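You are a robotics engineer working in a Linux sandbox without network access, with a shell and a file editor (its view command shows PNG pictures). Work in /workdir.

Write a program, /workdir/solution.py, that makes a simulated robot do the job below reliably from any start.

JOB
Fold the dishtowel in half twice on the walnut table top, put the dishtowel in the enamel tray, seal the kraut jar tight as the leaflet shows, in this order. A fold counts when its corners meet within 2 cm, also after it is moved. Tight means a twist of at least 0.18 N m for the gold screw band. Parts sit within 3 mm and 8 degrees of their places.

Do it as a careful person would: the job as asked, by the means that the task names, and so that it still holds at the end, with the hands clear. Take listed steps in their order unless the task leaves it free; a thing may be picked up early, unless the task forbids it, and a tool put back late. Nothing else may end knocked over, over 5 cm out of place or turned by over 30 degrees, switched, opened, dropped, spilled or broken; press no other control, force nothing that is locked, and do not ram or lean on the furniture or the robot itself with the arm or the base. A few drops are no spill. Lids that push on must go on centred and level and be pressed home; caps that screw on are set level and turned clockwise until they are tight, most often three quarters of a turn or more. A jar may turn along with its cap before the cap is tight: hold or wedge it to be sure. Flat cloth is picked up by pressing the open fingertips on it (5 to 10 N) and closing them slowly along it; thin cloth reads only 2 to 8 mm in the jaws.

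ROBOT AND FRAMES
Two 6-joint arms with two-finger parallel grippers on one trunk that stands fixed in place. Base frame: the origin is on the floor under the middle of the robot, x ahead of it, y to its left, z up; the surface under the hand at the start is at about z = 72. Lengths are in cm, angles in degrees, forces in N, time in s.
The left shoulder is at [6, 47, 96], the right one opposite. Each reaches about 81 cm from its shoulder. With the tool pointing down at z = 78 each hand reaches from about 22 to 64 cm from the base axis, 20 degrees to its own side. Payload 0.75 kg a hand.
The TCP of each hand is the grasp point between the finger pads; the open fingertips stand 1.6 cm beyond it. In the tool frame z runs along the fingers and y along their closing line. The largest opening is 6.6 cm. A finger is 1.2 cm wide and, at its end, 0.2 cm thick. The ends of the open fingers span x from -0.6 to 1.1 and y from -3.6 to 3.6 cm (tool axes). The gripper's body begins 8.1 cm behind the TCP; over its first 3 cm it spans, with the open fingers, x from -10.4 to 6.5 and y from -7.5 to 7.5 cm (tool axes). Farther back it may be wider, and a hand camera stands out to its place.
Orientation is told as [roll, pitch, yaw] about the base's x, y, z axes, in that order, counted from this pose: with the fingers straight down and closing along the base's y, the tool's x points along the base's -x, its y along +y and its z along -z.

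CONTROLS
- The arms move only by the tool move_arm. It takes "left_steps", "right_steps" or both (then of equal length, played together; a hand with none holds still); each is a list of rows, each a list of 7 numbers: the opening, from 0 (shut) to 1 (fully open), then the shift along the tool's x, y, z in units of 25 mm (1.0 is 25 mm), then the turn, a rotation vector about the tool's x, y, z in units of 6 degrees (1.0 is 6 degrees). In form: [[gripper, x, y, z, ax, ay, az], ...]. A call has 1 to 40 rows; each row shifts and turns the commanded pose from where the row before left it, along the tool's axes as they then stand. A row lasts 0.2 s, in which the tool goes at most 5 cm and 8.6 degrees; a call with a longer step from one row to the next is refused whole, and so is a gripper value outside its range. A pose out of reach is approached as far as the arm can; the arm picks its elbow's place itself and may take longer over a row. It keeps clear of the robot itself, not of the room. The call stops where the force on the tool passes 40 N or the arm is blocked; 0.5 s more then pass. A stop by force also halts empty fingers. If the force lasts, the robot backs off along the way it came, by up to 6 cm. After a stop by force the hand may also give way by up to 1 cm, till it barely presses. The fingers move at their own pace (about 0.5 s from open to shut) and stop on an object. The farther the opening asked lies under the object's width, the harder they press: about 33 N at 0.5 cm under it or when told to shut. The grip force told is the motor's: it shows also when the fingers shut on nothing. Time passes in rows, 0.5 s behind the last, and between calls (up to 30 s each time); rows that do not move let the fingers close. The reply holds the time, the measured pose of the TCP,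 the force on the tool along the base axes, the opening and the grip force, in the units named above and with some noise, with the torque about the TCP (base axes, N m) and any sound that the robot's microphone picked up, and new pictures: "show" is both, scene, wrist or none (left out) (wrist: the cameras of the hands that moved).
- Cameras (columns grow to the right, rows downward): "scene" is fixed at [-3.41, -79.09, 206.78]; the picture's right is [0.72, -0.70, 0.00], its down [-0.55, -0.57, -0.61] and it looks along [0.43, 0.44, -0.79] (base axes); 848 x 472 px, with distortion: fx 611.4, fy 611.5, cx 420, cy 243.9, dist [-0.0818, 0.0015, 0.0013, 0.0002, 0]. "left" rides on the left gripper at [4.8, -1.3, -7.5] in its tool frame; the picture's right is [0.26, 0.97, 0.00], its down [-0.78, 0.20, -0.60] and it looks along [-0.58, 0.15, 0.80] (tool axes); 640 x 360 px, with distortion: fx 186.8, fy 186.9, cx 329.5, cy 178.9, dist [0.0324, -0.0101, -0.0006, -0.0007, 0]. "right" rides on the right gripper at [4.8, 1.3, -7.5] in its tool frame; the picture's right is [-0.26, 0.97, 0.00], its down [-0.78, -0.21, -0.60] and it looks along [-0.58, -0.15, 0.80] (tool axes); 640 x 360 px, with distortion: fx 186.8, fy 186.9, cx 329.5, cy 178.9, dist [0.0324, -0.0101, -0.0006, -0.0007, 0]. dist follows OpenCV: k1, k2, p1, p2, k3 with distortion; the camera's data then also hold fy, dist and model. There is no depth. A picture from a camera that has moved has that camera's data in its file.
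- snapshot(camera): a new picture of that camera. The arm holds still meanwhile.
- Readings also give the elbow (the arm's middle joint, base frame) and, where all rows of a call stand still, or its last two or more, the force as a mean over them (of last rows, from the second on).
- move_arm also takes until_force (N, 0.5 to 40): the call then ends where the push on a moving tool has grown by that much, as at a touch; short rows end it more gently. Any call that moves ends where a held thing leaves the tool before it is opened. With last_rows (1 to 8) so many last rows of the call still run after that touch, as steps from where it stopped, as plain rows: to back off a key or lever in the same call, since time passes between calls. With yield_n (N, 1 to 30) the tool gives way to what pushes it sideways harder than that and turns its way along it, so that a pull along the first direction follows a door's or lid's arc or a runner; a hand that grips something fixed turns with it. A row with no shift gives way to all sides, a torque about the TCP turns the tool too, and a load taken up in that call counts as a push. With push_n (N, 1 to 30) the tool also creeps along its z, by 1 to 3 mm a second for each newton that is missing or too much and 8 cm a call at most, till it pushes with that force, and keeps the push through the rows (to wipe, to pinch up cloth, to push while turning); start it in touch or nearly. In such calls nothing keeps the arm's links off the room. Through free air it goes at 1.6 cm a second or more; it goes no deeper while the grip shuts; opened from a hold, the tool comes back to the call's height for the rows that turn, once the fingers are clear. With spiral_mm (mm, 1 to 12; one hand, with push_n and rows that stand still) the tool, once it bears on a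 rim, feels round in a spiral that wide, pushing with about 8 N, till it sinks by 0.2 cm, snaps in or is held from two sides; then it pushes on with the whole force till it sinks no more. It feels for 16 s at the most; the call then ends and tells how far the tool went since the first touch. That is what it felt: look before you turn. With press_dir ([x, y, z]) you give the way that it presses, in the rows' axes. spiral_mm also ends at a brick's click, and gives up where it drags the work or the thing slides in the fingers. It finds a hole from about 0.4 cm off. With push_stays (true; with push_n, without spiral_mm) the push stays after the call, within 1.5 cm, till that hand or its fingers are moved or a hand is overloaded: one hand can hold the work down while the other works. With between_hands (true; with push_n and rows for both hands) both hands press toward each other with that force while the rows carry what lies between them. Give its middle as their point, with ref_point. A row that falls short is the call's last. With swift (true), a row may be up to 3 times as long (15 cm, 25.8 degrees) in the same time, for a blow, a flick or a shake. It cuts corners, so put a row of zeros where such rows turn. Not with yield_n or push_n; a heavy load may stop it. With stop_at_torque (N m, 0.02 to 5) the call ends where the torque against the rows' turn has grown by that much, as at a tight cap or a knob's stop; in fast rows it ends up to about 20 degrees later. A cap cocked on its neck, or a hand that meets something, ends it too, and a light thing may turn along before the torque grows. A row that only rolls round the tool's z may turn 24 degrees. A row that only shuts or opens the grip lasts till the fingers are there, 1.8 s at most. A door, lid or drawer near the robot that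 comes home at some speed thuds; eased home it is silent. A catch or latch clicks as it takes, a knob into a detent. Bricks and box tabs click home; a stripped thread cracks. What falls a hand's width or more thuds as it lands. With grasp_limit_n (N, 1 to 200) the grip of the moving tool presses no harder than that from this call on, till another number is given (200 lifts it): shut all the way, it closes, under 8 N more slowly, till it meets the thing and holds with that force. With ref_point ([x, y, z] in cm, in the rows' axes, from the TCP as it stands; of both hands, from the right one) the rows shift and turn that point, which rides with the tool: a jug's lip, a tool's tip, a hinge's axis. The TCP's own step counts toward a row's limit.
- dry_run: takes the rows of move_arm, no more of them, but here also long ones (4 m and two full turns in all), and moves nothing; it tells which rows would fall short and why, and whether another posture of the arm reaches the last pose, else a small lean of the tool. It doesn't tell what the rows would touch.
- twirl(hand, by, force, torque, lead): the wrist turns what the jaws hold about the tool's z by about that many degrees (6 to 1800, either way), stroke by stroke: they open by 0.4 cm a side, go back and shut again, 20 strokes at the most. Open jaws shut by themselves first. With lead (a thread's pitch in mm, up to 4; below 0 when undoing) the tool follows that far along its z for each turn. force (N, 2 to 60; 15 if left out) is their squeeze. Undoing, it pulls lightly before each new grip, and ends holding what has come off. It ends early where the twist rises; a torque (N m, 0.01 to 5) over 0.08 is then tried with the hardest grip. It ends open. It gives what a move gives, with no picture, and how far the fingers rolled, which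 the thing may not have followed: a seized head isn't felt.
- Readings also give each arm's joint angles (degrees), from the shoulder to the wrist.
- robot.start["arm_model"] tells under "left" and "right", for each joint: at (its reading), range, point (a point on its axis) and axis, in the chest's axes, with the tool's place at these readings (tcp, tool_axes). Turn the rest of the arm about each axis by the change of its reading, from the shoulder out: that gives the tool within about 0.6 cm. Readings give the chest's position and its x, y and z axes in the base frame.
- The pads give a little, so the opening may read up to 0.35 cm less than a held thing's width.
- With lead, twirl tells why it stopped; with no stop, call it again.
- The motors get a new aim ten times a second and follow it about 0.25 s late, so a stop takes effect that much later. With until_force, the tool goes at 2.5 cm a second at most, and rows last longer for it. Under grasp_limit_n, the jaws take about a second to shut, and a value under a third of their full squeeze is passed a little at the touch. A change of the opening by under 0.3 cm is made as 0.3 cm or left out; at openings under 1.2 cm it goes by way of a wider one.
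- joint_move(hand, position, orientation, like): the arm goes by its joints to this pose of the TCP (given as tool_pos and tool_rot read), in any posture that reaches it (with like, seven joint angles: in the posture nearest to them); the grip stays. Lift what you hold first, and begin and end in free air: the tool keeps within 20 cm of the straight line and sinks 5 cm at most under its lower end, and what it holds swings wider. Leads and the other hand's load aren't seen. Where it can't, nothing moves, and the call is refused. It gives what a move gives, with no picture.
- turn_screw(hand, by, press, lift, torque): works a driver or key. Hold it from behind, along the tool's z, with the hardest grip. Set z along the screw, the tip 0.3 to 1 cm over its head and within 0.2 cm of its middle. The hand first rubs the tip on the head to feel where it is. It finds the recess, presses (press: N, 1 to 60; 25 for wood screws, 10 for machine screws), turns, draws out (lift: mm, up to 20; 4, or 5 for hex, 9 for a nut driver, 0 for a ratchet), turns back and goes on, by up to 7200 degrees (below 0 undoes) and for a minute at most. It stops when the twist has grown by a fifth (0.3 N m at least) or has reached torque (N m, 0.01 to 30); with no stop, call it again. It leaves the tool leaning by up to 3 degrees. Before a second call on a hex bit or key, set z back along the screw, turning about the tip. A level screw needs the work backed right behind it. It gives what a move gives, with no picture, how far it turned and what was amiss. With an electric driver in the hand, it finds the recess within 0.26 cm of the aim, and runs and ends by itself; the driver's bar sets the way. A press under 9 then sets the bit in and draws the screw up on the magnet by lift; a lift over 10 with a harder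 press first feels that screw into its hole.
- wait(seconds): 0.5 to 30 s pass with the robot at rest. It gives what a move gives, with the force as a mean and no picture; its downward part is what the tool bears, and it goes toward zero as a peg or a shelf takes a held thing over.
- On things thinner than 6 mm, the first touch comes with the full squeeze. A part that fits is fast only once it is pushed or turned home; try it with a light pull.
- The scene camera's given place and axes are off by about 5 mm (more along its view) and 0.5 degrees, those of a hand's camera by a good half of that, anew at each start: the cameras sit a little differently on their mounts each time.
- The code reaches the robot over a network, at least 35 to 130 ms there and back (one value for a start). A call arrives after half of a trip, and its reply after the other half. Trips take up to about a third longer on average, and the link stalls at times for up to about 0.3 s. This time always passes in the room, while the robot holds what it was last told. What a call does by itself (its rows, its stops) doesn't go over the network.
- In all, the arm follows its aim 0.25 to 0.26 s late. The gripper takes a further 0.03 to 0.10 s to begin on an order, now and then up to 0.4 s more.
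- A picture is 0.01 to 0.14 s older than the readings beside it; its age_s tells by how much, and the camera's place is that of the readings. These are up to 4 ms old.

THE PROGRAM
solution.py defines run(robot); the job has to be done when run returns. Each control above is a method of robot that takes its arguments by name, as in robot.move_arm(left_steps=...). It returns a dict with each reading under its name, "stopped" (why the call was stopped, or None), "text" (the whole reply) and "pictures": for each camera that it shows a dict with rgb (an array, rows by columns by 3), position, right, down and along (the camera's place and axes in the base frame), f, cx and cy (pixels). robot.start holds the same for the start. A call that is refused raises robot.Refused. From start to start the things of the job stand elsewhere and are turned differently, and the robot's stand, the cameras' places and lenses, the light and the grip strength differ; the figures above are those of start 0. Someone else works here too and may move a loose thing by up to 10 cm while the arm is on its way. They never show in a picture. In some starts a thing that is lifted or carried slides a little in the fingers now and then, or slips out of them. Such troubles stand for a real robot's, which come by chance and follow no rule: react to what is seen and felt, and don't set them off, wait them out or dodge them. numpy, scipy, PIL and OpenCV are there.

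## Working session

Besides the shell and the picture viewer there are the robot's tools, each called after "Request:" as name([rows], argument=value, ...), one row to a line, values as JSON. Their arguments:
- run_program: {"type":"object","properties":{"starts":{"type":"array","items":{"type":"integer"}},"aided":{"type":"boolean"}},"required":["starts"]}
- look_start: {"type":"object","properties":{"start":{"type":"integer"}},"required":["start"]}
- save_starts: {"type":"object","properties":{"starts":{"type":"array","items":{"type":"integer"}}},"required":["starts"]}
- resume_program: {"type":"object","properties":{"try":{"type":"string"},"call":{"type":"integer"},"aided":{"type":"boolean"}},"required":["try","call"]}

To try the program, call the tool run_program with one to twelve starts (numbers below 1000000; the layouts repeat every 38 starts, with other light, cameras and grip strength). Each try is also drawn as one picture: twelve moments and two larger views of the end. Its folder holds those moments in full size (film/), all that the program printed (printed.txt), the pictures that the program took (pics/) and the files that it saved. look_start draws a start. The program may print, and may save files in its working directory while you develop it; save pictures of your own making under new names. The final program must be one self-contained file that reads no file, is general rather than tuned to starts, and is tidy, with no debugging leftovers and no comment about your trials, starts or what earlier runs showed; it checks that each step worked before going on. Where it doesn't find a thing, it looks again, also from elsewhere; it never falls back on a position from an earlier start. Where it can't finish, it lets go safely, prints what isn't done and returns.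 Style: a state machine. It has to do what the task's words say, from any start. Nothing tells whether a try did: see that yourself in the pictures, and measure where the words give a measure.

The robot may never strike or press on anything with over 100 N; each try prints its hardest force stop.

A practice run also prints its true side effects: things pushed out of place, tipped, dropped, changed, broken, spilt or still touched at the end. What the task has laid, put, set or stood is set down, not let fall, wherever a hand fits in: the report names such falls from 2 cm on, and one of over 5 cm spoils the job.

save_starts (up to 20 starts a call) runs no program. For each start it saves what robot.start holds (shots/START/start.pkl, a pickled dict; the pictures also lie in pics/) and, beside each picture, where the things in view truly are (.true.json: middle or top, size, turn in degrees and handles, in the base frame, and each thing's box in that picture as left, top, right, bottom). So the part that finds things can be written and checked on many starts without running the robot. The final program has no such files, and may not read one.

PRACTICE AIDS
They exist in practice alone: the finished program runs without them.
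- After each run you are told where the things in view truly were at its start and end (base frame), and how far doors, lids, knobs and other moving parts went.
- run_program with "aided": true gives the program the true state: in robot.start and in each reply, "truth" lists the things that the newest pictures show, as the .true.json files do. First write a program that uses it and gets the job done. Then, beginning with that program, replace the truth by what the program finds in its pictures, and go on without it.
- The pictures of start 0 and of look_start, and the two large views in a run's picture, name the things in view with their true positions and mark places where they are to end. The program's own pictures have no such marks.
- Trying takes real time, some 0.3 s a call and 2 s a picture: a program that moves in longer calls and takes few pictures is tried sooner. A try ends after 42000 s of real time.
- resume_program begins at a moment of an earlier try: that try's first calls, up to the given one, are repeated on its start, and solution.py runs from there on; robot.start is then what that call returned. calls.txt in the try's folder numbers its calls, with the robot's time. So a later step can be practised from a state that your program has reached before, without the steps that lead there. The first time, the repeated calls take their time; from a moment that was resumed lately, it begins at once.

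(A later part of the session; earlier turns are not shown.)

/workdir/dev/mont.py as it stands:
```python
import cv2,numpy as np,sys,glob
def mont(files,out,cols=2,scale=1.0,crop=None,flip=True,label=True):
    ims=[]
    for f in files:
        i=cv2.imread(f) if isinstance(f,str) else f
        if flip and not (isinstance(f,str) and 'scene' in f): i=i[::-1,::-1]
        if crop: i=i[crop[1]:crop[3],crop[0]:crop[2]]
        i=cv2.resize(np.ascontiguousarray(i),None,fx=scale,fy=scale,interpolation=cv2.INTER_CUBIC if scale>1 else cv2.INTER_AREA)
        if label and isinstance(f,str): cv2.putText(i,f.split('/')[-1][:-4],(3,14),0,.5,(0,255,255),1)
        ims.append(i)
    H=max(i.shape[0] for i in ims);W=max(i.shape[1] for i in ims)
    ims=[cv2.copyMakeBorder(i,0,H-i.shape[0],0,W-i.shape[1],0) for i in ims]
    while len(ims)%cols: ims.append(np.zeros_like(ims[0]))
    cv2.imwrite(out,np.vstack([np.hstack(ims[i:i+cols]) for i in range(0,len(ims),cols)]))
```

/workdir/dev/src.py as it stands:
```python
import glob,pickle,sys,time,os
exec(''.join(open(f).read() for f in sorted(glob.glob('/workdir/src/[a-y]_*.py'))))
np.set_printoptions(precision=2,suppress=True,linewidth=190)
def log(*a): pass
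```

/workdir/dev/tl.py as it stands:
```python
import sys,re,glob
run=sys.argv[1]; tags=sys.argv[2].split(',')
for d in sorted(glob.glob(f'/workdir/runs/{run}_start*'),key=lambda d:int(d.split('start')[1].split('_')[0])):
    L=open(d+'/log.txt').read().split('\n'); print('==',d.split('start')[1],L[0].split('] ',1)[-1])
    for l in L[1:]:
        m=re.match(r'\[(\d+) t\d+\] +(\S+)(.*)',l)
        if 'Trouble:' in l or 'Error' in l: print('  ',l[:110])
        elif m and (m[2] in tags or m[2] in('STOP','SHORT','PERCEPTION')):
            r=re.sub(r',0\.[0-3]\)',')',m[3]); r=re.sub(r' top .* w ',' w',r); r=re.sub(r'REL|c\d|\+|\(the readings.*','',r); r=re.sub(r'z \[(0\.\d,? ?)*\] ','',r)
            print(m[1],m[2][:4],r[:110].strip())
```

```bash
cd /workdir; cat src/g_seal.py; cat dev/lay.py; python3 dev/lay.py 2>/dev/null | head -50
```

```text
# ---------------------------------------------------------------- sealing the jar

SEATS = {       # what a part goes on, the height over that one's foot where it enters, how far it is led in, where it ends
    "weight": ("jar", 11.5, 2.3, 9.2), "gasket": ("jar", 11.5, 0, 11.2), "lid": ("jar", 11.5, 0, 11.15),
    "band": ("lid", 0.9, 1.0, -0.75), "bung": ("lid", 2.0, 1.0, 1.0), "chamber": ("bung", 1.9, 1.5, 0.35),
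    "bell": ("chamber", 5.1, 2.1, 2.3), "cap": ("chamber", 5.1, 0.6, 4.3),
}
TIGHT = 0.24        # N m, with a margin over what the leaflet asks for


class Sealer:
    """Fits the parts to the jar with the left hand, while the right hand's camera watches from the side."""

    def __init__(self, handler):
        self.handler, self.rig, self.scene, self.arm = handler, handler.rig, handler.scene, handler.arm
        self.stack = ["jar"]                # the jar and what is fitted to it
        self.side_shift = np.zeros(3)       # by how much the two arms disagree at the jar
        self.turned, self.idle_twist = 0, None

    @property
    def part(self):
        return PARTS[len(self.stack) - 1]

    def landmarks(self):
        return [self.scene.bodies[name] for name in self.stack if name not in ("weight", "bell")]

    def occluders(self):
        return self.scene.others() + ([self.handler.held()] if self.handler.load else [])

    def shift_stack(self, shift):
        for name in {*self.stack, *PARTS[len(self.stack) - 1:][:1]} & set(self.scene.bodies):
            if name in self.stack or self.scene.bodies[name].foot[2] > TABLE + 8:
                self.scene.bodies[name] = self.scene.bodies[name].moved(shift)

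    def target(self, height):
        return Body(self.part, self.scene.bodies[SEATS[self.part][0]].at(height))

    def height(self):
        return self.handler.held().foot[2] - self.target(0).foot[2]

    def holding(self, height):
        return bringing(self.handler.load, self.target(height), self.arm.goal[1])

    def upright(self, point, spin):
        """The pose of a vertical tool with its fingertips at a point."""
        return point + UP * FINGER, tool_axes(bearing(point - self.arm.shoulder) + spin)

    def take_post(self, distance):
        right, spot = self.rig.right, self.scene.bodies["jar"].at(13)
        pose = self.handler.viewpoint(right, spot, distance, 76, bearing(spot - right.shoulder) + 25)
        if norm(pose[0] - right.goal[0]) > 2:
            self.handler.travel(right, pose, JAWS)

    def look_down(self):
        """Two views from opposite sides, in which the camera's own errors cancel."""
        jar, load = self.scene.bodies["jar"], self.handler.load
        top = max(body.at(body.height)[2] for body in self.scene.others() if norm((body.foot - jar.foot)[:2]) < 3)
        pose = self.upright(at_height(jar.foot, top + 3.4 + (load.foot[2] - FINGER if load else 0)), 60)
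        views = [self.handler.travel(self.arm, pose, None if load else JAWS, look=True)]
        self.rig.roll(self.arm, 180)
        views.append(self.rig.look(self.arm))
        self.rig.roll(self.arm, -180)
        for view in views * bool(load):
            view.mask(load.carried(view.tool).hull())
        return views

    def locate(self):
        """Find out exactly where the jar and what is on it stand. Returns the views."""
        for _ in range(3):
            before, views = self.scene.bodies["jar"], self.look_down()
            for span in (3.2, 0.6, 0.15):
                shift, merit = best_shift(self.landmarks(), views, self.scene.others(), span)
                self.shift_stack(shift)
            jar = self.scene.bodies["jar"]
            log('locate', jar.foot - before.foot, round(merit, 2), describe(jar)) #DEV
            if merit < 0.3:
                try:
                    before = self.handler.inspect("jar")
                finally:
                    found, self.scene.bodies["jar"] = self.scene.bodies.get("jar", jar), jar
                    self.shift_stack(at_height(found.foot - jar.foot, 0))
            elif norm(jar.foot - before.foot) < 1.0:
                for body in self.landmarks()[-2:]:
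                    lean = 3 if body.name == "chamber" else 0.1
                    self.scene.bodies[body.name] = body.fitted(views, self.scene.others(), (0.2, 0.2, 0.03, lean, lean, 0.1), (2, 2, 1.5))
                return views
        raise Trouble("the jar does not keep its place")

    def side_view(self):
        """The right hand's view, made to agree with the left hand on where the jar is."""
        self.take_post(25)
        side = self.rig.look(self.rig.right)
        side.eye = side.eye + self.side_shift
        side.mask_finger(self.arm.pose, self.arm.width, np.sign((side.eye - self.arm.pose[0]) @ self.arm.pose[1][:, 1]))
        for span in (0.6, 0.12):
            shift, merit = best_shift(self.landmarks(), [side], self.occluders(), span, side.axes)
            side.eye, self.side_shift = side.eye - shift, self.side_shift - shift
        log('side', self.side_shift, round(merit, 2)) #DEV
        return side

    def fetch(self):
        handler, name = self.handler, self.part
        self.take_post(36)
        for _ in range(3):
            body = self.scene.bodies.get(name)
            on_jar = body and body.foot[2] > TABLE + 8
            body = body if on_jar else handler.inspect(name)
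            log('inspected', describe(body)) #DEV
            limit = {"weight": 0, "band": 0, "gasket": 40, "chamber": 60}.get(name, 60 if body.lean > 30 else 20)
            heading = bearing(self.target(0).foot - self.arm.shoulder) + (155 if name == "band" else 40)
            for load, pose in handler.grasps(body, limit, self.stack if on_jar else ("peg",) * (name == "gasket")):
                if over := handler.best_pose(load, self.target(SEATS[name][1]), heading, self.stack):
                    handler.pick(load, pose)
                    handler.lift()
                    return handler.travel(self.arm, bringing(handler.load, self.target(SEATS[name][1] + 1.6), over[1]))
            handler.relay(body, (0, 90) if body.lean < 120 else (90, 100), self.scene.bodies["jar"].foot)
        raise Trouble(f"the {name} cannot be taken as it lies")

    def line_up(self, afresh):
        """Hold the part just over its place, having made sure that the jar is still there."""
        rig, arm, handler, entry = self.rig, self.arm, self.handler, SEATS[self.part][1]
        axes = arm.goal[1]
        for _ in range(2):
            if afresh:
                self.locate()
                handler.travel(arm, bringing(handler.load, self.target(entry + 1.6), axes))
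            self.take_post(25)
            above = rig.move_and_look({arm: [self.holding(entry + 0.8)]}, speed=4)[0]
            shift, merit = best_shift(self.landmarks(), [above], self.occluders(), 1.2)
            before, side = self.side_shift, self.side_view()
            log('still there', shift, round(merit, 2), self.side_shift - before) #DEV
            keep(self, [above, side], self.scene.bodies[SEATS[self.part][0]]) #DEV
            if afresh or (norm(shift) < 0.45 and merit > 0.15 and norm(self.side_shift - before) < 0.3):
                break
            afresh = True
        handler.measure_load([above, side])
        rig.move({arm: [self.holding(entry + 0.25)]}, speed=3, still=1)
        rig.settle([arm], 0.05, 4)

    def insert(self):
        """Lower the part onto its place and stir it about until it sinks in."""
        rig, arm, handler = self.rig, self.arm, self.handler
        _, entry, depth, _ = SEATS[self.part]
        st = lambda tag: log(tag, handler.held().foot - self.target(entry).foot, arm.force, true_offset(self.part)) #DEV
        st('over') #DEV
        pose = self.holding(entry - min(depth, 0.25))
        rig.move({arm: [pose, (*pose, None, -UP * 1.5 * bool(depth))]}, speed=2, free=False, still=2)
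        st('down') #DEV
        if not depth:
            return
        for k, radius in enumerate(np.linspace(0.25, 0.7, 7)):
            if self.height() < entry - 0.2:
                break
            foot = handler.held().foot
            rig.play({arm: arm.stirring_rows(foot, 0.7 * at_height(self.target(0).foot - foot, 0), radius, 137 * k)})
            st(f'stir {radius:.2f}') #DEV
        if self.height() < entry - 0.2:
            pose = at_height(arm.pose[0], self.holding(entry - depth)[0][2]), arm.goal[1]
            rig.move({arm: [pose, (*pose, None, -UP * (1.5 if self.part in ("weight", "bell") else 4))]}, speed=2, free=False, still=2)
            st('sunk') #DEV
        if self.height() > entry - max(0.3, depth - 0.45):
            raise Trouble(f"the {self.part} does not go in")

    def let_go(self):
        """Release the part, which is then taken to lie in its place."""
        off = at_height(self.handler.held().foot - self.target(0).foot, 0)
        self.rig.move({self.arm: [(self.arm.pose[0], self.arm.goal[1])]}, speed=2, free=False, still=1)
        self.handler.release(self.part, 0.6 if self.part == "weight" else 1.2)
        if self.part == "band":
            self.shift_stack(off)
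        self.scene.bodies[self.part] = self.target(SEATS[self.part][3])
        log('let go', true_offset(self.part)) #DEV

    def twist(self, degrees, pace, push):
        """Turn the band while pressing the jar to the table. Returns the twist beyond that of running free."""
        rig, arm = self.rig, self.arm
        rig.move({arm: [(arm.pose[0] - 0.2 * UP, arm.goal[1], None, -UP * push)]}, speed=2, free=False, still=1, may_stop=True)
        before, height = arm.q[5], arm.pose[0][2]
        rig.roll(arm, degrees, pace, stop_at_torque=TIGHT + 0.1)
        self.turned += abs(arm.q[5] - before)
        if self.idle_twist is None:
            self.idle_twist = np.clip(arm.torque[2], 0.05, 0.2)
        log('twist', degrees, push, round(arm.q[5]), round(arm.pose[0][2] - height, 2), round(self.height(), 2), arm.torque, arm.force, TAP.T['gold screw band']['yaw'], TAP.T['kraut jar']['yaw'], true_offset('band')) #DEV
        if self.height() < -1.55 or arm.width < 5:
            raise Trouble("the fingers have slid on the band")
        return TIGHT if rig.stopped and "torque" in rig.stopped else arm.torque[2] - self.idle_twist

    def screw(self):
        """One stroke of screwing the band on. Returns whether it is tight."""
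        rig, arm, handler = self.rig, self.arm, self.handler
        if not handler.load:
            band = self.scene.bodies["band"]
            self.scene.bodies["band"] = band = band.moved(UP * max(0.6 - self.turned / 850, 0))
            rig.roll(arm, min(arm.q[5] - 155, -1))
            handler.pick(nominal_load("band", 0), self.upright(band.at(0.5), 155))
            self.shift_stack(at_height(handler.held().foot - self.target(0).foot, 0))
        tight = False
        while arm.q[5] > -140 and not tight:
            if self.twist(min(arm.q[5] + 160, 60 if self.turned > 300 else 110), 15, 6) > 0.09 or self.turned > 620:
                for push in (12, 15, 18):
                    if tight := arm.q[5] > -150 and self.twist(15, 4, push) >= TIGHT:
                        break
        self.let_go()
        return tight and self.turned > 240

    def centre(self):
        """Squeeze the part together with the neck, which is just as wide, so that it drops into place."""
        rig, arm, jar = self.rig, self.arm, self.scene.bodies["jar"]
        rig.move({arm: [(*self.upright(jar.at(14.5), 60), JAWS)]}, still=1)
        for spin in (60, 0, -60):
            rig.move({arm: [self.upright(jar.at(10.4), spin)]}, speed=10, still=1)
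            rig.grip([arm], 0, 0, grasp_limit_n=14)
            rig.grip([arm], JAWS)
        rig.move({arm: [raised(arm.goal, 4)]}, speed=10)
        log('centred', true_offset(self.part)) #DEV

    def press_home(self, body, most):
        """Push a part in with the fingertips on its top. Returns whether it was heard to snap."""
        rig, arm = self.rig, self.arm
        pose, heard = self.upright(body.at(body.height), 60), False
        rig.move({arm: [(*raised(pose, 3), 1.0 * (body.name != "chamber")), raised(pose, 1.2)]}, speed=8, still=1)
        rig.settle([arm], 0.08, 3)
        for push in range(2, most + 1, 4):
            reply = rig.move({arm: [(*pose, None, -UP * push)]}, speed=3, free=False, still=2, may_stop=True)
            log('push', push, arm.pose[0] - pose[0], arm.force, true_offset(self.part)) #DEV
            if (heard := "heard" in reply) or rig.stopped or arm.force[2] > 34:
                break
        rig.move({arm: [(arm.pose[0], pose[1]), raised(pose, 3)]}, speed=6, free=False)
        return heard

    def examine(self):
        """The part as it is seen to lie on the jar, and how far that is from its place."""
        views = self.locate() + [self.side_view()]
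        keep(self, views[1:], self.scene.bodies[SEATS[self.part][0]]) #DEV
        others, place = self.scene.others(), self.target(SEATS[self.part][3])
        body = place.aligned(views[:2], others, 1.0).aligned(views, others, 0.6, np.eye(3)[:, [2, 0, 1]])
        body = body.fitted(views, others, (0.2, 0.2, 0.2, 3, 3, 3))
        log('examined', body.middle - place.middle, describe(body), true_offset(self.part)) #DEV
        return body, body.middle - place.middle

    def finish(self):
        """Check that the part is in its place, and help it there if it is not."""
        name, home = self.part, self.part != "cap"
        for _ in range(3):
            body, off = self.examine()
            if name != "weight" and body.merit < 0.25:
                del self.scene.bodies[name]
                raise Trouble(f"the {name} is not on the jar")
            placed = name == "weight" or (norm(off[:2]) < (0.4 if name == "bell" else 0.25) and abs(off[2]) < 0.35 and body.lean < 7)
            if placed and home:
                if name != "weight":
                    self.scene.bodies[name] = body if name == "chamber" else Body(name, at_height(body.foot, body.foot[2] - off[2]))
                return self.stack.append(name)
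            self.scene.bodies[name] = body
            if name in ("gasket", "lid"):
                self.centre()
            elif name in ("bung", "chamber", "cap") and norm(off[:2]) < 0.5 and body.lean < 15:
                home = self.press_home(body, 26 if name == "cap" else 6) or home or self.arm.force[2] > 30
            else:
                break
        raise Trouble(f"the {name} does not sit right")
import json,glob,numpy as np
def truth(s):
    T={}
    for f in glob.glob(f'/workdir/shots/{s}/pics/*.true.json'):
        d=json.load(open(f))
        for t in (d if isinstance(d,list) else d['things']): T[t['name']]=T.get(t['name'],{})|t
    return T
if __name__=='__main__':
  for s in range(38):
    T=truth(s); t=T['walnut table top']; w=T.get('dishtowel'); g=lambda n:np.round(T[n].get('centre',T[n].get('top'))[:2]).astype(int).tolist()+[round(T[n]['yaw'])] if n in T else None
    
    C=np.array(w['own_corners']); d=(C[0]-C[1]+C[3]-C[2])
    P=[v['centre'][:2] for k,v in T.items() if any(x in k for x in('airlock ','gasket','band','bung','weight')) and 'board' not in k]; P=np.array(P); k=np.argmin(P[:,1]+.0*P[:,0])
    print(s,'tab',round(t['top'][0]-34.5),round(t['top'][1]),'tow',C.mean(0)[:2].round().tolist(),round(np.degrees(np.arctan2(-d[0],d[1]))),'leaf',g('kraut jar leaflet'),'tray',g('enamel tray'),'jar',g('kraut jar')[:2],'part',P[k].round().tolist())
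0 tab 30 -3 tow [51.0, -5.0] 0 leaf None tray [62, -42, -114] jar [68, 20] part [51.0, 23.0]
1 tab 30 -3 tow [51.0, -5.0] 0 leaf None tray [59, -41, -93] jar [65, 22] part [35.0, 14.0]
2 tab 24 -8 tow [44.0, -9.0] -3 leaf None tray [51, -46, -73] jar [62, 20] part [45.0, 16.0]
3 tab 24 2 tow [46.0, 0.0] 0 leaf None tray [51, -34, -96] jar [51, 30] part [62.0, 26.0]
4 tab 24 2 tow [46.0, 0.0] 0 leaf None tray [53, -38, -89] jar [57, 26] part [35.0, 26.0]
5 tab 24 2 tow [44.0, 0.0] 3 leaf [76, 0, -83] tray None jar [53, 33] part [41.0, 24.0]
6 tab 24 -3 tow [46.0, -6.0] 3 leaf None tray [44, -44, -79] jar [60, 21] part [49.0, 20.0]
7 tab 24 2 tow [43.0, 1.0] -1 leaf None tray [50, -39, -117] jar [49, 30] part [28.0, 26.0]
8 tab 24 -8 tow [49.0, -11.0] 0 leaf None tray [54, -47, -83] jar [62, 20] part [46.0, 12.0]
9 tab 24 2 tow [46.0, 0.0] 0 leaf None tray [54, -39, -70] jar [59, 26] part [37.0, 18.0]
10 tab 24 -8 tow [46.0, -10.0] 0 leaf None tray [50, -49, -66] jar [44, 17] part [31.0, 18.0]
11 tab 20 -3 tow [41.0, -5.0] 0 leaf [74, -1, -94] tray [53, -42, -64] jar [50, 23] part [33.0, 16.0]
12 tab 20 7 tow [41.0, 5.0] 0 leaf [67, 16, -91] tray [45, -34, -120] jar [49, 31] part [38.0, 32.0]
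13 tab 20 -3 tow [41.0, -5.0] 0 leaf None tray None jar [50, 21] part [42.0, 16.0]
14 tab 24 2 tow [47.0, -1.0] 0 leaf None tray [54, -38, -117] jar [50, 29] part [38.0, 24.0]
15 tab 30 -8 tow [51.0, -10.0] 0 leaf None tray None jar [58, 15] part [47.0, 14.0]
16 tab 24 2 tow [48.0, -1.0] 0 leaf None tray None jar [55, 28] part [32.0, 25.0]
17 tab 24 2 tow [47.0, 0.0] -2 leaf [76, 4, -94] tray None jar [57, 26] part [46.0, 24.0]
18 tab 30 7 tow [53.0, 4.0] -2 leaf None tray [61, -35, -111] jar [60, 36] part [72.0, 32.0]
19 tab 24 2 tow [46.0, 0.0] 0 leaf [75, 16, -97] tray [45, -38, -113] jar [56, 26] part [32.0, 22.0]
20 tab 24 7 tow [46.0, 5.0] 0 leaf None tray [46, -32, -106] jar [59, 31] part [46.0, 31.0]
21 tab 20 -3 tow [37.0, -4.0] -4 leaf [75, 7, -87] tray [48, -38, -94] jar [57, 20] part [48.0, 18.0]
22 tab 30 -3 tow [51.0, -5.0] 0 leaf None tray [46, -42, -101] jar [65, 26] part [44.0, 13.0]
23 tab 24 2 tow [42.0, -0.0] 1 leaf [77, 2, -84] tray [47, -37, -83] jar [59, 28] part [26.0, 24.0]
24 tab 30 2 tow [51.0, 0.0] 0 leaf None tray None jar [57, 29] part [42.0, 26.0]
25 tab 24 2 tow [43.0, -1.0] 0 leaf None tray [54, -38, -100] jar [57, 26] part [39.0, 25.0]
26 tab 24 -8 tow [46.0, -10.0] 0 leaf None tray [53, -46, -88] jar [52, 22] part [35.0, 12.0]
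27 tab 24 -8 tow [46.0, -10.0] 0 leaf None tray [56, -48, -69] jar [61, 22] part [56.0, 12.0]
28 tab 30 -3 tow [51.0, -5.0] 0 leaf None tray [62, -43, -120] jar [65, 25] part [52.0, 19.0]
29 tab 20 7 tow [41.0, 5.0] 0 leaf [75, 8, -93] tray [51, -31, -100] jar [57, 34] part [34.0, 18.0]
30 tab 24 2 tow [46.0, 0.0] 0 leaf None tray [42, -37, -108] jar [53, 25] part [41.0, 22.0]
31 tab 20 -3 tow [46.0, -5.0] 3 leaf None tray [50, -42, -109] jar [49, 20] part [59.0, 14.0]
32 tab 24 -8 tow [46.0, -10.0] 0 leaf None tray [54, -48, -115] jar [60, 20] part [52.0, 9.0]
33 tab 24 2 tow [50.0, -1.0] -2 leaf None tray [59, -36, -113] jar [55, 26] part [65.0, 22.0]
34 tab 30 -8 tow [51.0, -10.0] 0 leaf None tray None jar [60, 23] part [41.0, 16.0]
35 tab 24 -8 tow [42.0, -10.0] 1 leaf None tray [42, -46, -80] jar [54, 16] part [32.0, 13.0]
36 tab 24 2 tow [41.0, -1.0] -1 leaf [76, -2, -91] tray [55, -40, -87] jar [58, 26] part [38.0, 26.0]
37 tab 24 7 tow [46.0, 5.0] 0 leaf None tray [54, -29, -83] jar [60, 36] part [43.0, 24.0]
```

```bash
cd /workdir; python3 dev/tl.py 034 laid,gripped,dragged,landed,packet | cut -c1-170 | head -120; cat dev/pk.py dev/data.py
```

```text
== 0 (1, 40, 4, 0, 32, 2.6)
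18 laid [1.4 0.9] (21.2,6.7) (19.8,6.4) (-19.8,6.7) (-18.9,6.8)
30 grip [1.4 0.7] (21.5,6.6) (20.2,6.1) (-19.0,6.5,2.0) (-18.4,6.6,1.7)
33 drag (0.6,0.2) (-0.6,-0.2) (-32.7,-1.9) (-32.3,-1.8) max 37.3 z [0.2, 0.1, 16.8, 16.3] w0.23
38 land (0.6,0.3) (-0.6,-0.3) (-1.7,-1.5) (-1.6,-1.4) max 4.4 z [0.1, 0.1, 3.4, 2.4] w0.23
42 pack (0.7,0.2) (-0.7,-0.2) (-0.2,-1.4) (-0.5,-1.3) max 1.9 w6.6
47 pack (0.7,0.2) (-0.7,-0.2) (-0.0,-1.4) (-0.3,-1.4) max 1.9 w6.6
63 pack (-0.0,0.0) (0.0,-0.0) (-0.2,-1.8) (-0.3,-1.8) max 2.3 z [0.6, 0.5, 2.0, 1.8] w6.6
== 2 (2, 46, 4, 12, 32, 3.6)
15 laid [1.6 0.9] (21.1,7.1) (19.6,6.5) (-19.6,5.6) (-18.8,6.1)
27 grip [1.6 0.7] (21.5,6.9) (20.0,6.3) (-18.6,5.5,2.3) (-18.2,6.0,2.0)
30 drag (0.7,0.3) (-0.7,-0.3) (-32.1,-0.9) (-31.5,-0.5) max 36.6 z [0.2, 0.1, 16.3, 16.0] w0.24
35 land (0.7,0.3) (-0.7,-0.3) (-1.5,-1.3) (-2.0,-1.2) max 4.0 z [0.2, 0.1, 3.2, 2.8] w0.24
39 pack (0.7,0.3) (-0.7,-0.3) (0.7,-2.0) (0.4,-1.5) max 2.4 w6.6
44 pack (0.7,0.3) (-0.7,-0.3) (0.6,-2.0) (0.3,-1.5) max 2.4 w6.6
49 STOP stopped in row 8 (right hand): the force on the tool passed its limit at 51 N
60 pack (0.0,0.3) (-0.0,-0.3) (-0.2,-1.5) (-0.0,-1.4) max 2.3 z [2.6, 0.5, 2.4, 2.3] w6.57
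== 3 (1, 46, 5.5, 0, 42, 2.6)
15 laid [2.2 0.5] (20.6,6.7) (18.4,6.7) (-19.9,6.8) (-19.4,6.7)
27 grip [2.1 0.7] (20.9,6.4) (18.8,6.4) (-19.6,6.6,0.9) (-19.1,6.8,1.3)
30 drag (0.7,0.2) (-0.7,-0.2) (-33.2,-1.0) (-33.0,-0.9) max 37.4 z [0.1, 0.1, 15.9, 15.9] w0.26
35 land (0.7,0.2) (-0.7,-0.2) (-1.4,-1.8) (-0.4,-1.8) max 4.2 z [0.1, 0.1, 3.2, 2.0] w0.29
39 pack (0.7,0.2) (-0.7,-0.2) (0.4,-1.7) (0.3,-1.6) max 2.0 w6.59
44 pack (0.7,0.2) (-0.7,-0.2) (0.2,-1.6) (0.3,-1.7) max 1.9 w6.59
61 pack (0.3,0.2) (-0.3,-0.2) (-0.8,-0.5) (-0.0,-1.2) max 1.5 z [1.8, 0.5, 1.3, 1.3] w6.58
== 4 (2, 40, 5.5, 12, 42, 3.6)
9 STOP stopped in row 2 (left hand): the held thing left the tool; the commanded pose is now the measured one
14 laid [1.8 0.7] (20.8,6.8) (19.1,6.5) (-19.9,5.8) (-19.4,6.4)
26 grip [1.8 0.5] (22.0,5.8) (20.2,5.6) (-18.0,9.5) (-17.5,9.6)
29 drag (0.8,0.1) (-0.8,-0.1) (-35.0,3.4) (-34.6,3.5) max 38.2 z [0.1, 0.1, 13.0, 12.7] w0.25
34 land (0.9,0.1) (-0.9,-0.1) (-1.5,2.2) (-1.7,-1.7) max 3.9 w0.23
38 pack (0.9,0.1) (-0.9,-0.1) (-1.7,2.4) (-1.6,-1.5) max 3.9 w6.57
43 pack (0.8,0.1) (-0.8,-0.1) (-1.8,2.8) (-1.6,-1.1) max 3.9 w6.57
59 pack (0.1,0.1) (-0.1,-0.2) (-2.1,2.9) (-1.7,-1.0) max 4.3 z [2.9, 0.7, 0.5, 1.1] w6.59
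== 5 (3, 46, 7, 15, 32, 2.6)
13 laid [2.4 1.3] (21.5,6.4) (19.1,6.5) (-19.7,5.7) (-18.6,6.4)
25 grip [2.3 1.1] (21.8,6.0) (19.5,6.1) (-19.3,5.9,0.9) (-18.4,6.5,0.6)
28 drag (0.9,0.1) (-0.9,-0.1) (-34.2,0.7) (-32.9,1.8) max 38.0 z [0.1, 0.1, 14.7, 14.3] w0.22
33 land (0.9,0.1) (-0.9,-0.1) (0.3,-1.8) (-0.2,-1.1) max 2.4 z [0.1, 0.1, 1.2, 0.6] w0.24
37 pack (0.9,0.1) (-0.9,-0.1) (0.5,-1.2) (-0.1,-0.6) max 1.8 w6.6
42 pack (0.9,0.1) (-0.9,-0.1) (0.4,-1.3) (-0.1,-0.6) max 1.8 w6.6
58 pack (0.7,-0.1) (-0.7,0.1) (-1.2,-0.5) (-1.3,0.0) max 2.2 z [2.0, 0.5, 1.0, 0.9] w6.6
== 6 (4, 46, 4, 0, 32, 3.6)
14 laid [2.  1.3] (21.2,7.1) (19.2,7.0) (-19.5,6.5) (-18.3,7.0)
26 grip [2.1 1.2] (21.7,6.9) (19.6,6.6) (-18.8,6.3,1.6) (-17.8,7.0,1.8)
29 drag (0.8,0.2) (-0.8,-0.2) (-32.5,-1.4) (-32.4,-1.1) max 37.3 z [0.1, 0.1, 16.7, 16.2] w0.25
34 land (0.8,0.1) (-0.8,-0.2) (-0.8,-1.3) (-0.4,-1.2) max 3.4 z [0.1, 0.1, 2.7, 1.6] w0.25
38 pack (0.9,0.2) (-0.9,-0.2) (0.2,-1.3) (0.0,-1.0) max 1.7 w6.58
43 pack (0.8,0.2) (-0.8,-0.2) (0.3,-1.2) (0.0,-0.9) max 1.7 w6.58
60 pack (0.0,0.2) (-0.0,-0.2) (-0.8,-0.4) (-0.7,-0.3) max 2.3 z [2.8, 0.5, 1.7, 1.5] w6.6
== 7 (2, 46, 5.5, 0, 32, 3.6)
15 laid [3.5 6.2] (22.1,6.4) (18.6,6.8) (-21.2,3.6) (-17.9,8.8)
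27 grip [3.4 5.9] (22.2,6.0) (18.8,6.4) (-19.9,3.9,3.0) (-17.9,8.7)
30 drag (1.7,-0.1) (-1.7,0.1) (-32.8,-3.9) (-32.5,0.8) max 39.0 z [0.1, 0.1, 17.8, 14.7] w0.23
35 land (1.7,-0.2) (-1.7,0.2) (0.4,-4.3) (-0.1,0.1) max 6.3 z [0.1, 0.1, 3.9, 0.5] w0.27
39 pack (1.7,-0.2) (-1.7,0.2) (2.2,-5.0) (-0.0,0.4) max 6.5 w6.59
44 pack (1.7,-0.2) (-1.7,0.2) (2.0,-5.0) (-0.1,0.3) max 6.5 w6.59
48 STOP stopped in row 5 (right hand): the force on the tool passed its limit at 45 N
59 pack (1.5,-0.4) (-1.5,0.4) (0.4,-4.5) (-1.3,0.9) max 5.6 w6.59
== 8 (1, 46, 4, -10, 42, 2.6)
18 laid [4.9 0.8] (19.9,9.3) (20.3,4.4) (-19.2,6.8) (-20.0,6.9)
30 grip [5.  0.9] (20.2,9.2) (20.5,4.2) (-18.8,6.6,1.6) (-19.4,6.5,2.2)
33 drag (-0.3,2.1) (0.3,-2.1) (-32.0,-3.9) (-32.1,-4.2) max 37.6 z [-1.8, 0.1, 16.4, 17.3] w0.24
33 PERC left_end an edge of the towel is not where it should be
38 land (-0.4,2.1) (0.3,-2.1) (-1.5,-1.9) (-0.4,-2.0) max 6.4 z [-1.8, 0.1, 3.0, 3.1] w0.26
42 pack (-0.2,2.0) (0.2,-2.0) (-0.3,-1.5) (0.7,-1.8) max 4.8 z [-2.2, 0.1, 0.6, 0.5] w6.6
47 pack (-0.3,2.5) (0.3,-2.5) (-0.3,-2.0) (0.8,-2.2) max 5.0 w6.6
64 pack (-0.0,1.8) (0.0,-1.8) (-1.7,-0.9) (-0.0,-2.0) max 4.0 z [2.5, 0.6, 1.0, 1.9] w6.6
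== 11 (3, 40, 5.5, 12, 32, 2.6)
14 laid [1.9 1.2] (21.4,6.4) (19.5,6.2) (-19.7,6.7) (-18.7,7.3)
26 grip [1.9 1. ] (21.8,5.9) (19.9,5.7) (-19.1,7.1,1.5) (-18.2,7.6,1.4)
29 drag (0.8,0.1) (-0.8,-0.2) (-32.2,1.6) (-31.6,1.8) max 36.4 z [0.1, 0.1, 15.4, 14.9] w0.24
34 land (0.8,0.2) (-0.8,-0.2) (-0.5,-1.7) (-2.0,-5.6) max 6.4 w0.24
38 pack (0.8,0.2) (-0.8,-0.2) (0.2,-0.9) (-1.9,-5.7) max 6.5 w6.6
43 pack (0.8,0.1) (-0.8,-0.1) (-0.0,-0.8) (-2.5,-5.5) max 6.5 w6.6
60 pack (0.6,0.2) (-0.6,-0.2) (-0.7,-1.0) (-2.8,-6.2) max 7.3 w6.6
== 13 (0, 46, 7, 20, 42, 3.6)
14 laid [1.7 1. ] (21.1,6.9) (19.6,6.2) (-19.7,6.8) (-18.8,7.3)
26 grip [1.7 0.7] (21.6,6.4) (20.0,5.8) (-19.2,7.5,0.8) (-18.5,7.8,0.6)
29 drag (0.7,0.3) (-0.7,-0.3) (-32.0,2.5) (-32.1,2.3) max 35.6 z [0.2, 0.1, 14.1, 13.4] w0.21
34 land (0.7,0.3) (-0.7,-0.3) (-0.4,-1.2) (-1.8,-4.7) max 5.6 w0.23
38 pack (0.7,0.4) (-0.7,-0.4) (-0.1,-1.1) (-1.3,-4.4) max 5.2 w6.59
43 pack (0.7,0.3) (-0.7,-0.3) (-0.2,-1.0) (-1.6,-4.3) max 5.1 w6.59
58 pack (0.2,0.3) (-0.2,-0.3) (-0.7,0.0) (-1.1,-3.8) max 4.7 z [3.3, 2.1, 1.8, 1.3] w6.55
58 PERC fitted an edge of the towel is not where it should be
== 14 (4, 40, 3, 0, 32, 3.6)
15 laid [1.7 1.4] (21.0,6.1) (19.6,5.1) (-20.1,6.1) (-19.0,6.9)
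27 grip [1.8 0.6] (21.7,5.5) (20.0,4.8) (-18.0,8.6,1.5) (-17.5,8.9,1.3)
30 drag (0.8,0.3) (-0.8,-0.4) (-32.8,1.0) (-31.7,1.2) max 37.1 z [0.1, 0.1, 15.7, 15.7] w0.25
35 land (0.8,0.3) (-0.8,-0.4) (-1.0,1.6) (-1.0,1.7) max 3.0 z [0.1, 0.1, 2.1, 1.5] w0.25
39 pack (0.8,0.3) (-0.8,-0.3) (-0.4,1.8) (-0.6,2.0) max 2.3 w6.59
44 pack (0.8,0.3) (-0.8,-0.3) (-0.5,1.8) (-0.8,1.9) max 2.3 w6.59
59 pack (0.2,0.2) (-0.2,-0.2) (-2.5,2.8) (-2.4,2.6) max 4.1 z [2.3, 0.8, 0.7, 0.5] w6.59
== 44 (1, 46, 5.5, 20, 42, 2.6)
14 laid [1.9 0.9] (21.4,6.9) (19.5,6.7) (-19.4,6.3) (-18.6,6.8)
26 grip [1.7 0.4] (21.6,6.7) (19.9,6.3) (-18.4,6.3,1.8) (-18.2,6.6,1.7)
29 drag (0.8,0.2) (-0.8,-0.2) (-31.2,1.2) (-30.1,1.5) max 35.6 z [0.1, 0.1, 15.7, 15.7] w0.24
34 land (0.7,0.2) (-0.8,-0.2) (-2.9,-2.0) (-1.7,-1.4) max 5.4 z [0.2, 0.1, 3.5, 2.8] w0.22
38 pack (0.8,0.2) (-0.8,-0.2) (1.3,-2.1) (1.1,-1.6) max 2.9 w6.59
43 pack (0.8,0.2) (-0.8,-0.2) (1.3,-2.2) (1.1,-1.7) max 2.9 w6.59
58 pack (0.6,0.2) (-0.6,-0.2) (0.4,-1.7) (0.5,-1.7) max 1.9 z [0.6, 0.5, 1.0, 0.8] w6.59
# pk.py RUN TAG[:side] starts... -> v/a.png : the picture taken at a logged tag
import sys,re,pickle; sys.path.insert(0,'/workdir/dev')
from mont import *
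run,cols,sc=sys.argv[1],int(sys.argv[2]),float(sys.argv[3]); ims=[]
for s in sys.argv[5:]:
    d=f'/workdir/runs/{run}_start{s}'; L=pickle.load(open(d+'/log.pkl','rb')); T=open(d+'/log.txt').read()
    for tag in sys.argv[4].split(','):
        tag,side=tag.split(':'); m=re.search(r'\[(\d+) t\d+\] '+tag,T)
        if not m: continue
        i=int(m[1])
        while side not in (L[i][2].get('pictures') or {}): i-=1
        im=np.ascontiguousarray(L[i][2]['pictures'][side]['rgb'][::-1,::-1,::-1]); cv2.putText(im,f'{s} {tag} {i}',(3,20),0,.7,(0,255,255),2); ims.append(im)
mont(ims,'/workdir/v/a.png',cols,sc,flip=False)
exec(open('/workdir/dev/src.py').read())
NAMES=dict(weight='stoneware pickle weight',gasket='orange jar gasket',lid='white airlock lid',band='gold screw band',bung='black rubber bung',chamber='clear airlock chamber',bell='green airlock bell',cap='red airlock cap',jar='kraut jar',board='airlock parts board',tray='enamel tray',towel='dishtowel',leaflet='kraut jar leaflet',table='walnut table top')
SURVEYS={s:f'/workdir/runs/020_start{s}' for s in(0,1,2,7,9,11,15,18,20,22,29,34)}; SURVEYS.update({s:f'/workdir/runs/013_start{s}' for s in(6,8,10,13)}); SURVEYS.update({s:f'/workdir/runs/009_start{s}' for s in(3,4,5,14)})
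def load(d,upto=None,cal=None):
    L=pickle.load(open(d+'/log.pkl','rb')); s=int(d.split('start')[-1].split('_')[0]); arms=[Arm(n,L[0][2]) for n in('left','right')]
    f=d+'/cal.pkl' if os.path.exists(d+'/cal.pkl') else f'/workdir/dev/cal/{s}.pkl'
    for a,c in zip(arms,pickle.load(open(f,'rb'))): a.offsets,a.sag,a.mount=c
    views=[];T={}
    for i,e in enumerate(L[:upto]):
        r=e[2]
        for t in r.get('truth') or []: T[t['name']]=t
        if 'left_tool_pos' in r:
            for a in arms: a.read(r)
        for a in arms:
            if a.name in (r.get('pictures') or {}): v=View(r['pictures'][a.name],a); v.call=i; v.T={k:T[n] for k,n in NAMES.items() if n in T}; views.append(v)
    for a in arms:
        if any(v.arm is a for v in views): balance_white(a,views[:30])
    return arms,views,{k:T[n] for k,n in NAMES.items() if n in T}
def draw(v,bodies,c=None,r=60,k=4,others=()):
    p=v.project(bodies[0].middle if c is None else c); M=np.array([[-k,0,k*(r+p[0])],[0,-k,k*(r+p[1])]],float)
    im=cv2.warpAffine(v.rgb,M,(int(2*r*k),int(2*r*k)),flags=cv2.INTER_CUBIC)
    for b in bodies:
        P=b.edges(v,list(bodies)+list(others))[0]
        for q in v.project(P)@M[:,:2].T+M[:,2]: cv2.circle(im,(int(round(q[0])),int(round(q[1]))),1,(255,0,255),-1)
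    return im[...,::-1]
def sheet(ims,n=4,f='v/a.png'):
    ims=list(ims); ims+=[ims[0]*0]*(-len(ims)%n); cv2.imwrite(f,np.vstack([np.hstack(ims[i:i+n]) for i in range(0,len(ims),n)]))
def profile(pairs,r1,z0,z1,st=.02,others=()):
    """pairs: (body, view). mean edginess over (r,z) on the half facing the eye and the far half"""
    R=np.arange(.1,r1,st);Z=np.arange(z1,z0,-st); acc=np.zeros((2,len(Z),len(R))); n=acc*0
    for b,v in pairs:
        f=unit(np.cross(b.axis,np.cross(v.eye-b.foot,b.axis))); s=np.cross(b.axis,f)
        for th in np.arange(0,6.28,.2):
            P=b.foot+Z[:,None,None]*b.axis+R[None,:,None]*(np.cos(th)*f+np.sin(th)*s); px,nn=v.normals(P,np.cos(th)*s-np.sin(th)*f)
            ok=v.shows(px); k=int(np.cos(th)<0); e=v.edginess(px,nn); acc[k]+=np.minimum(e/(1-e),5)*ok; n[k]+=ok
    return acc/(n+1),R,Z
def show_profile(pairs,r1,z0,z1,st=.02,k=2):
    A,R,Z=profile(pairs,r1,z0,z1,st); A=A/A.max((1,2),keepdims=True); im=np.stack([A[0],(A[0]*A[1])**.5,A[1]],-1)**1.5
    im=cv2.resize((im*255).astype(np.uint8),None,fx=k,fy=k,interpolation=cv2.INTER_CUBIC)
    for ring in pairs[0][0].rings:
        for r in ring[:2]:
            for z in ring[2:]: cv2.circle(im,(int(((r-.1)/st+.5)*k),int(((z1-z)/st+.5)*k)),3,(0,255,255),1)
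    return im
```

```bash
cd /workdir; sed -n 1,120p src/b_view.py
```

```text
# ---------------------------------------------------------------- pictures and calibration

COLOURS = {
    "weight": (120, 140, 178), "gasket": (215, 92, 45), "lid": (222, 220, 214), "band": (190, 155, 55),
    "bung": (30, 29, 29), "chamber": (168, 200, 226), "bell": (55, 135, 72), "cap": (210, 48, 42),
    "jar": (118, 136, 104), "board": (212, 175, 118), "towel": (55, 112, 116), "wood": (104, 70, 56),
}


@functools.cache
def colour_table():
    """For every colour, the chances of the materials, each seen in shade, light and glare."""
    def tone(rgb):
        level = np.log(rgb + 14.0)
        return np.stack([(level[..., 0] - level[..., 1]) / 0.06, (level[..., 2] - level[..., 1]) / 0.05,
                         level.mean(-1) / 0.16], -1).astype(np.float32)

    cube = tone(np.indices((52, 52, 52)).reshape(3, -1).T * 5 + 2)
    table = []
    for name, colour in COLOURS.items():
        glares = {"bung": (0, 0.01, 0.03), "wood": (0, 0.02, 0.05, 0.12, 0.3, 0.7)}.get(name, (0, 0.01, 0.04, 0.12, 0.3))
        looks = [np.minimum(gain * (np.divide(colour, 255) ** 2.2 * light + glare), 1) ** (1 / 2.2) * 255
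                 for gain in (0.6, 1, 1.8, 3) for light in (0.2, 0.5, 1) for glare in glares]
        chance = sum((1 + np.sum((cube - look) ** 2, 1) / 4) ** -4 for look in tone(np.array(looks)))
        table.append(chance / len(looks) * (3 if name == "wood" else 1))
    return dict(zip(COLOURS, (table / (np.sum(table, 0) + 1e-5)).reshape(-1, 52, 52, 52).astype(np.float32)))


def camera_axes(picture):
    u, _, vt = np.linalg.svd(np.array([picture["right"], picture["down"], picture["along"]]).T)
    return u @ vt


class View:
    """A picture with the true pose of its camera."""

    def __init__(self, picture, arm=None):
        self.rgb = np.ascontiguousarray(picture["rgb"])
        self.size = np.array(self.rgb.shape[1::-1])
        self.lens = np.array([[picture["f"], 0, picture["cx"]],
                              [0, picture.get("fy", picture["f"]), picture["cy"]], [0, 0, 1.0]])
        self.distortion = np.array(picture.get("dist", np.zeros(5)), float)
        self.eye, self.axes = np.array(picture["position"], float), camera_axes(picture)
        self.arm = arm
        self.open = np.ones(self.rgb.shape[:2], np.uint8)       # where no finger is in the way
        if arm:
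            self.q, self.width = arm.q.copy(), arm.width
            self.locate()

    def locate(self):
        self.tool = self.arm.true_pose(self.q)
        self.eye, self.axes = self.arm.camera_pose(self.q)
        self.open[:] = 1
        for side in (1, -1):
            self.mask_finger(self.tool, self.width, side)

    def mask_finger(self, tool, width, side):
        corners = (FINGER_SECTIONS + Y * width / 2) * [1, side, 1] @ tool[1].T + tool[0]
        for piece in zip(corners, corners[1:]):
            self.mask(np.vstack(piece))

    def mask(self, points):
        outline = cv2.convexHull(np.clip(self.project(points), -3000, 3000).astype(np.int32))
        cv2.fillConvexPoly(self.open, outline, 0)
        cv2.polylines(self.open, [outline], True, 0, 4)

    def project(self, points):
        local = (points - self.eye) @ self.axes
        depth = np.maximum(local[..., 2], 0.1 * norm(local) + 1e-6)
        x, y = local[..., 0] / depth, local[..., 1] / depth
        k1, k2, p1, p2, k3 = self.distortion
        r = np.minimum(x * x + y * y, 4.5)
        radial = 1 + r * (k1 + r * (k2 + r * k3))
        bent = np.stack([x * radial + 2 * p1 * x * y + p2 * (r + 2 * x * x),
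                         y * radial + 2 * p2 * x * y + p1 * (r + 2 * y * y)], -1)
        return bent * np.diag(self.lens)[:2] + self.lens[:2, 2]

    def flow(self, points):
        """How the points move in the picture for a shift along each axis."""
        return (self.project(points + 0.01 * np.eye(3)[:, None]) - self.project(points)) / 0.01

    def rays(self, pixels):
        pixels = np.asarray(pixels, float)
        flat = cv2.undistortPointsIter(pixels.reshape(-1, 1, 2), self.lens, self.distortion,
                                       None, None, (3, 20, 1e-6)).reshape(pixels.shape)
        return unit(np.concatenate([flat, np.ones_like(flat[..., :1])], -1) @ self.axes.T)

    def on_plane(self, pixels, z):
        rays = self.rays(pixels)
        return self.eye + rays * (z - self.eye[2]) / np.minimum(rays[..., 2:], -1e-3)

    def shows(self, pixels, margin=2):
        column, row = np.moveaxis(np.clip(pixels, 0, self.size - 1).astype(int), -1, 0)
        return np.all((pixels > margin) & (pixels < self.size - 1 - margin), -1) & (self.open[row, column] > 0)

    def tones(self):
        """The picture with its shadows lifted, for finding edges."""
        return 255 * (cv2.GaussianBlur(self.rgb.astype(np.float32), (0, 0), 0.6) / 255) ** 0.7

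    def slopes(self):
        """The structure tensor of the tones."""
        dx, dy = (cv2.Sobel(self.tones, -1, k, 1 - k) / 8 for k in (1, 0))
        return np.stack([(a * b).sum(-1) for a, b in ((dx, dx), (dx, dy), (dy, dy))], -1)

    def normals(self, points, tangents):
        pixels = self.project(points)
        return pixels, unit(self.project(points + 0.01 * tangents) - pixels)[..., ::-1] * [-1, 1]

    def edginess(self, pixels, normals):
        """From 0 to 1, how clear an edge with this normal is at each pixel."""
        xx, xy, yy = np.moveaxis(self.sample(pixels, self.slopes), -1, 0)
        across = xx * normals[..., 0] ** 2 + 2 * xy * normals[..., 0] * normals[..., 1] + yy * normals[..., 1] ** 2
        strength = np.maximum(np.sqrt(np.maximum(across, 0)) - 1.5 * np.sqrt(np.maximum(xx + yy - across, 0)), 0)
        return strength / (strength + 5)

    def nearest_edges(self, pixels, normals, reach):
```

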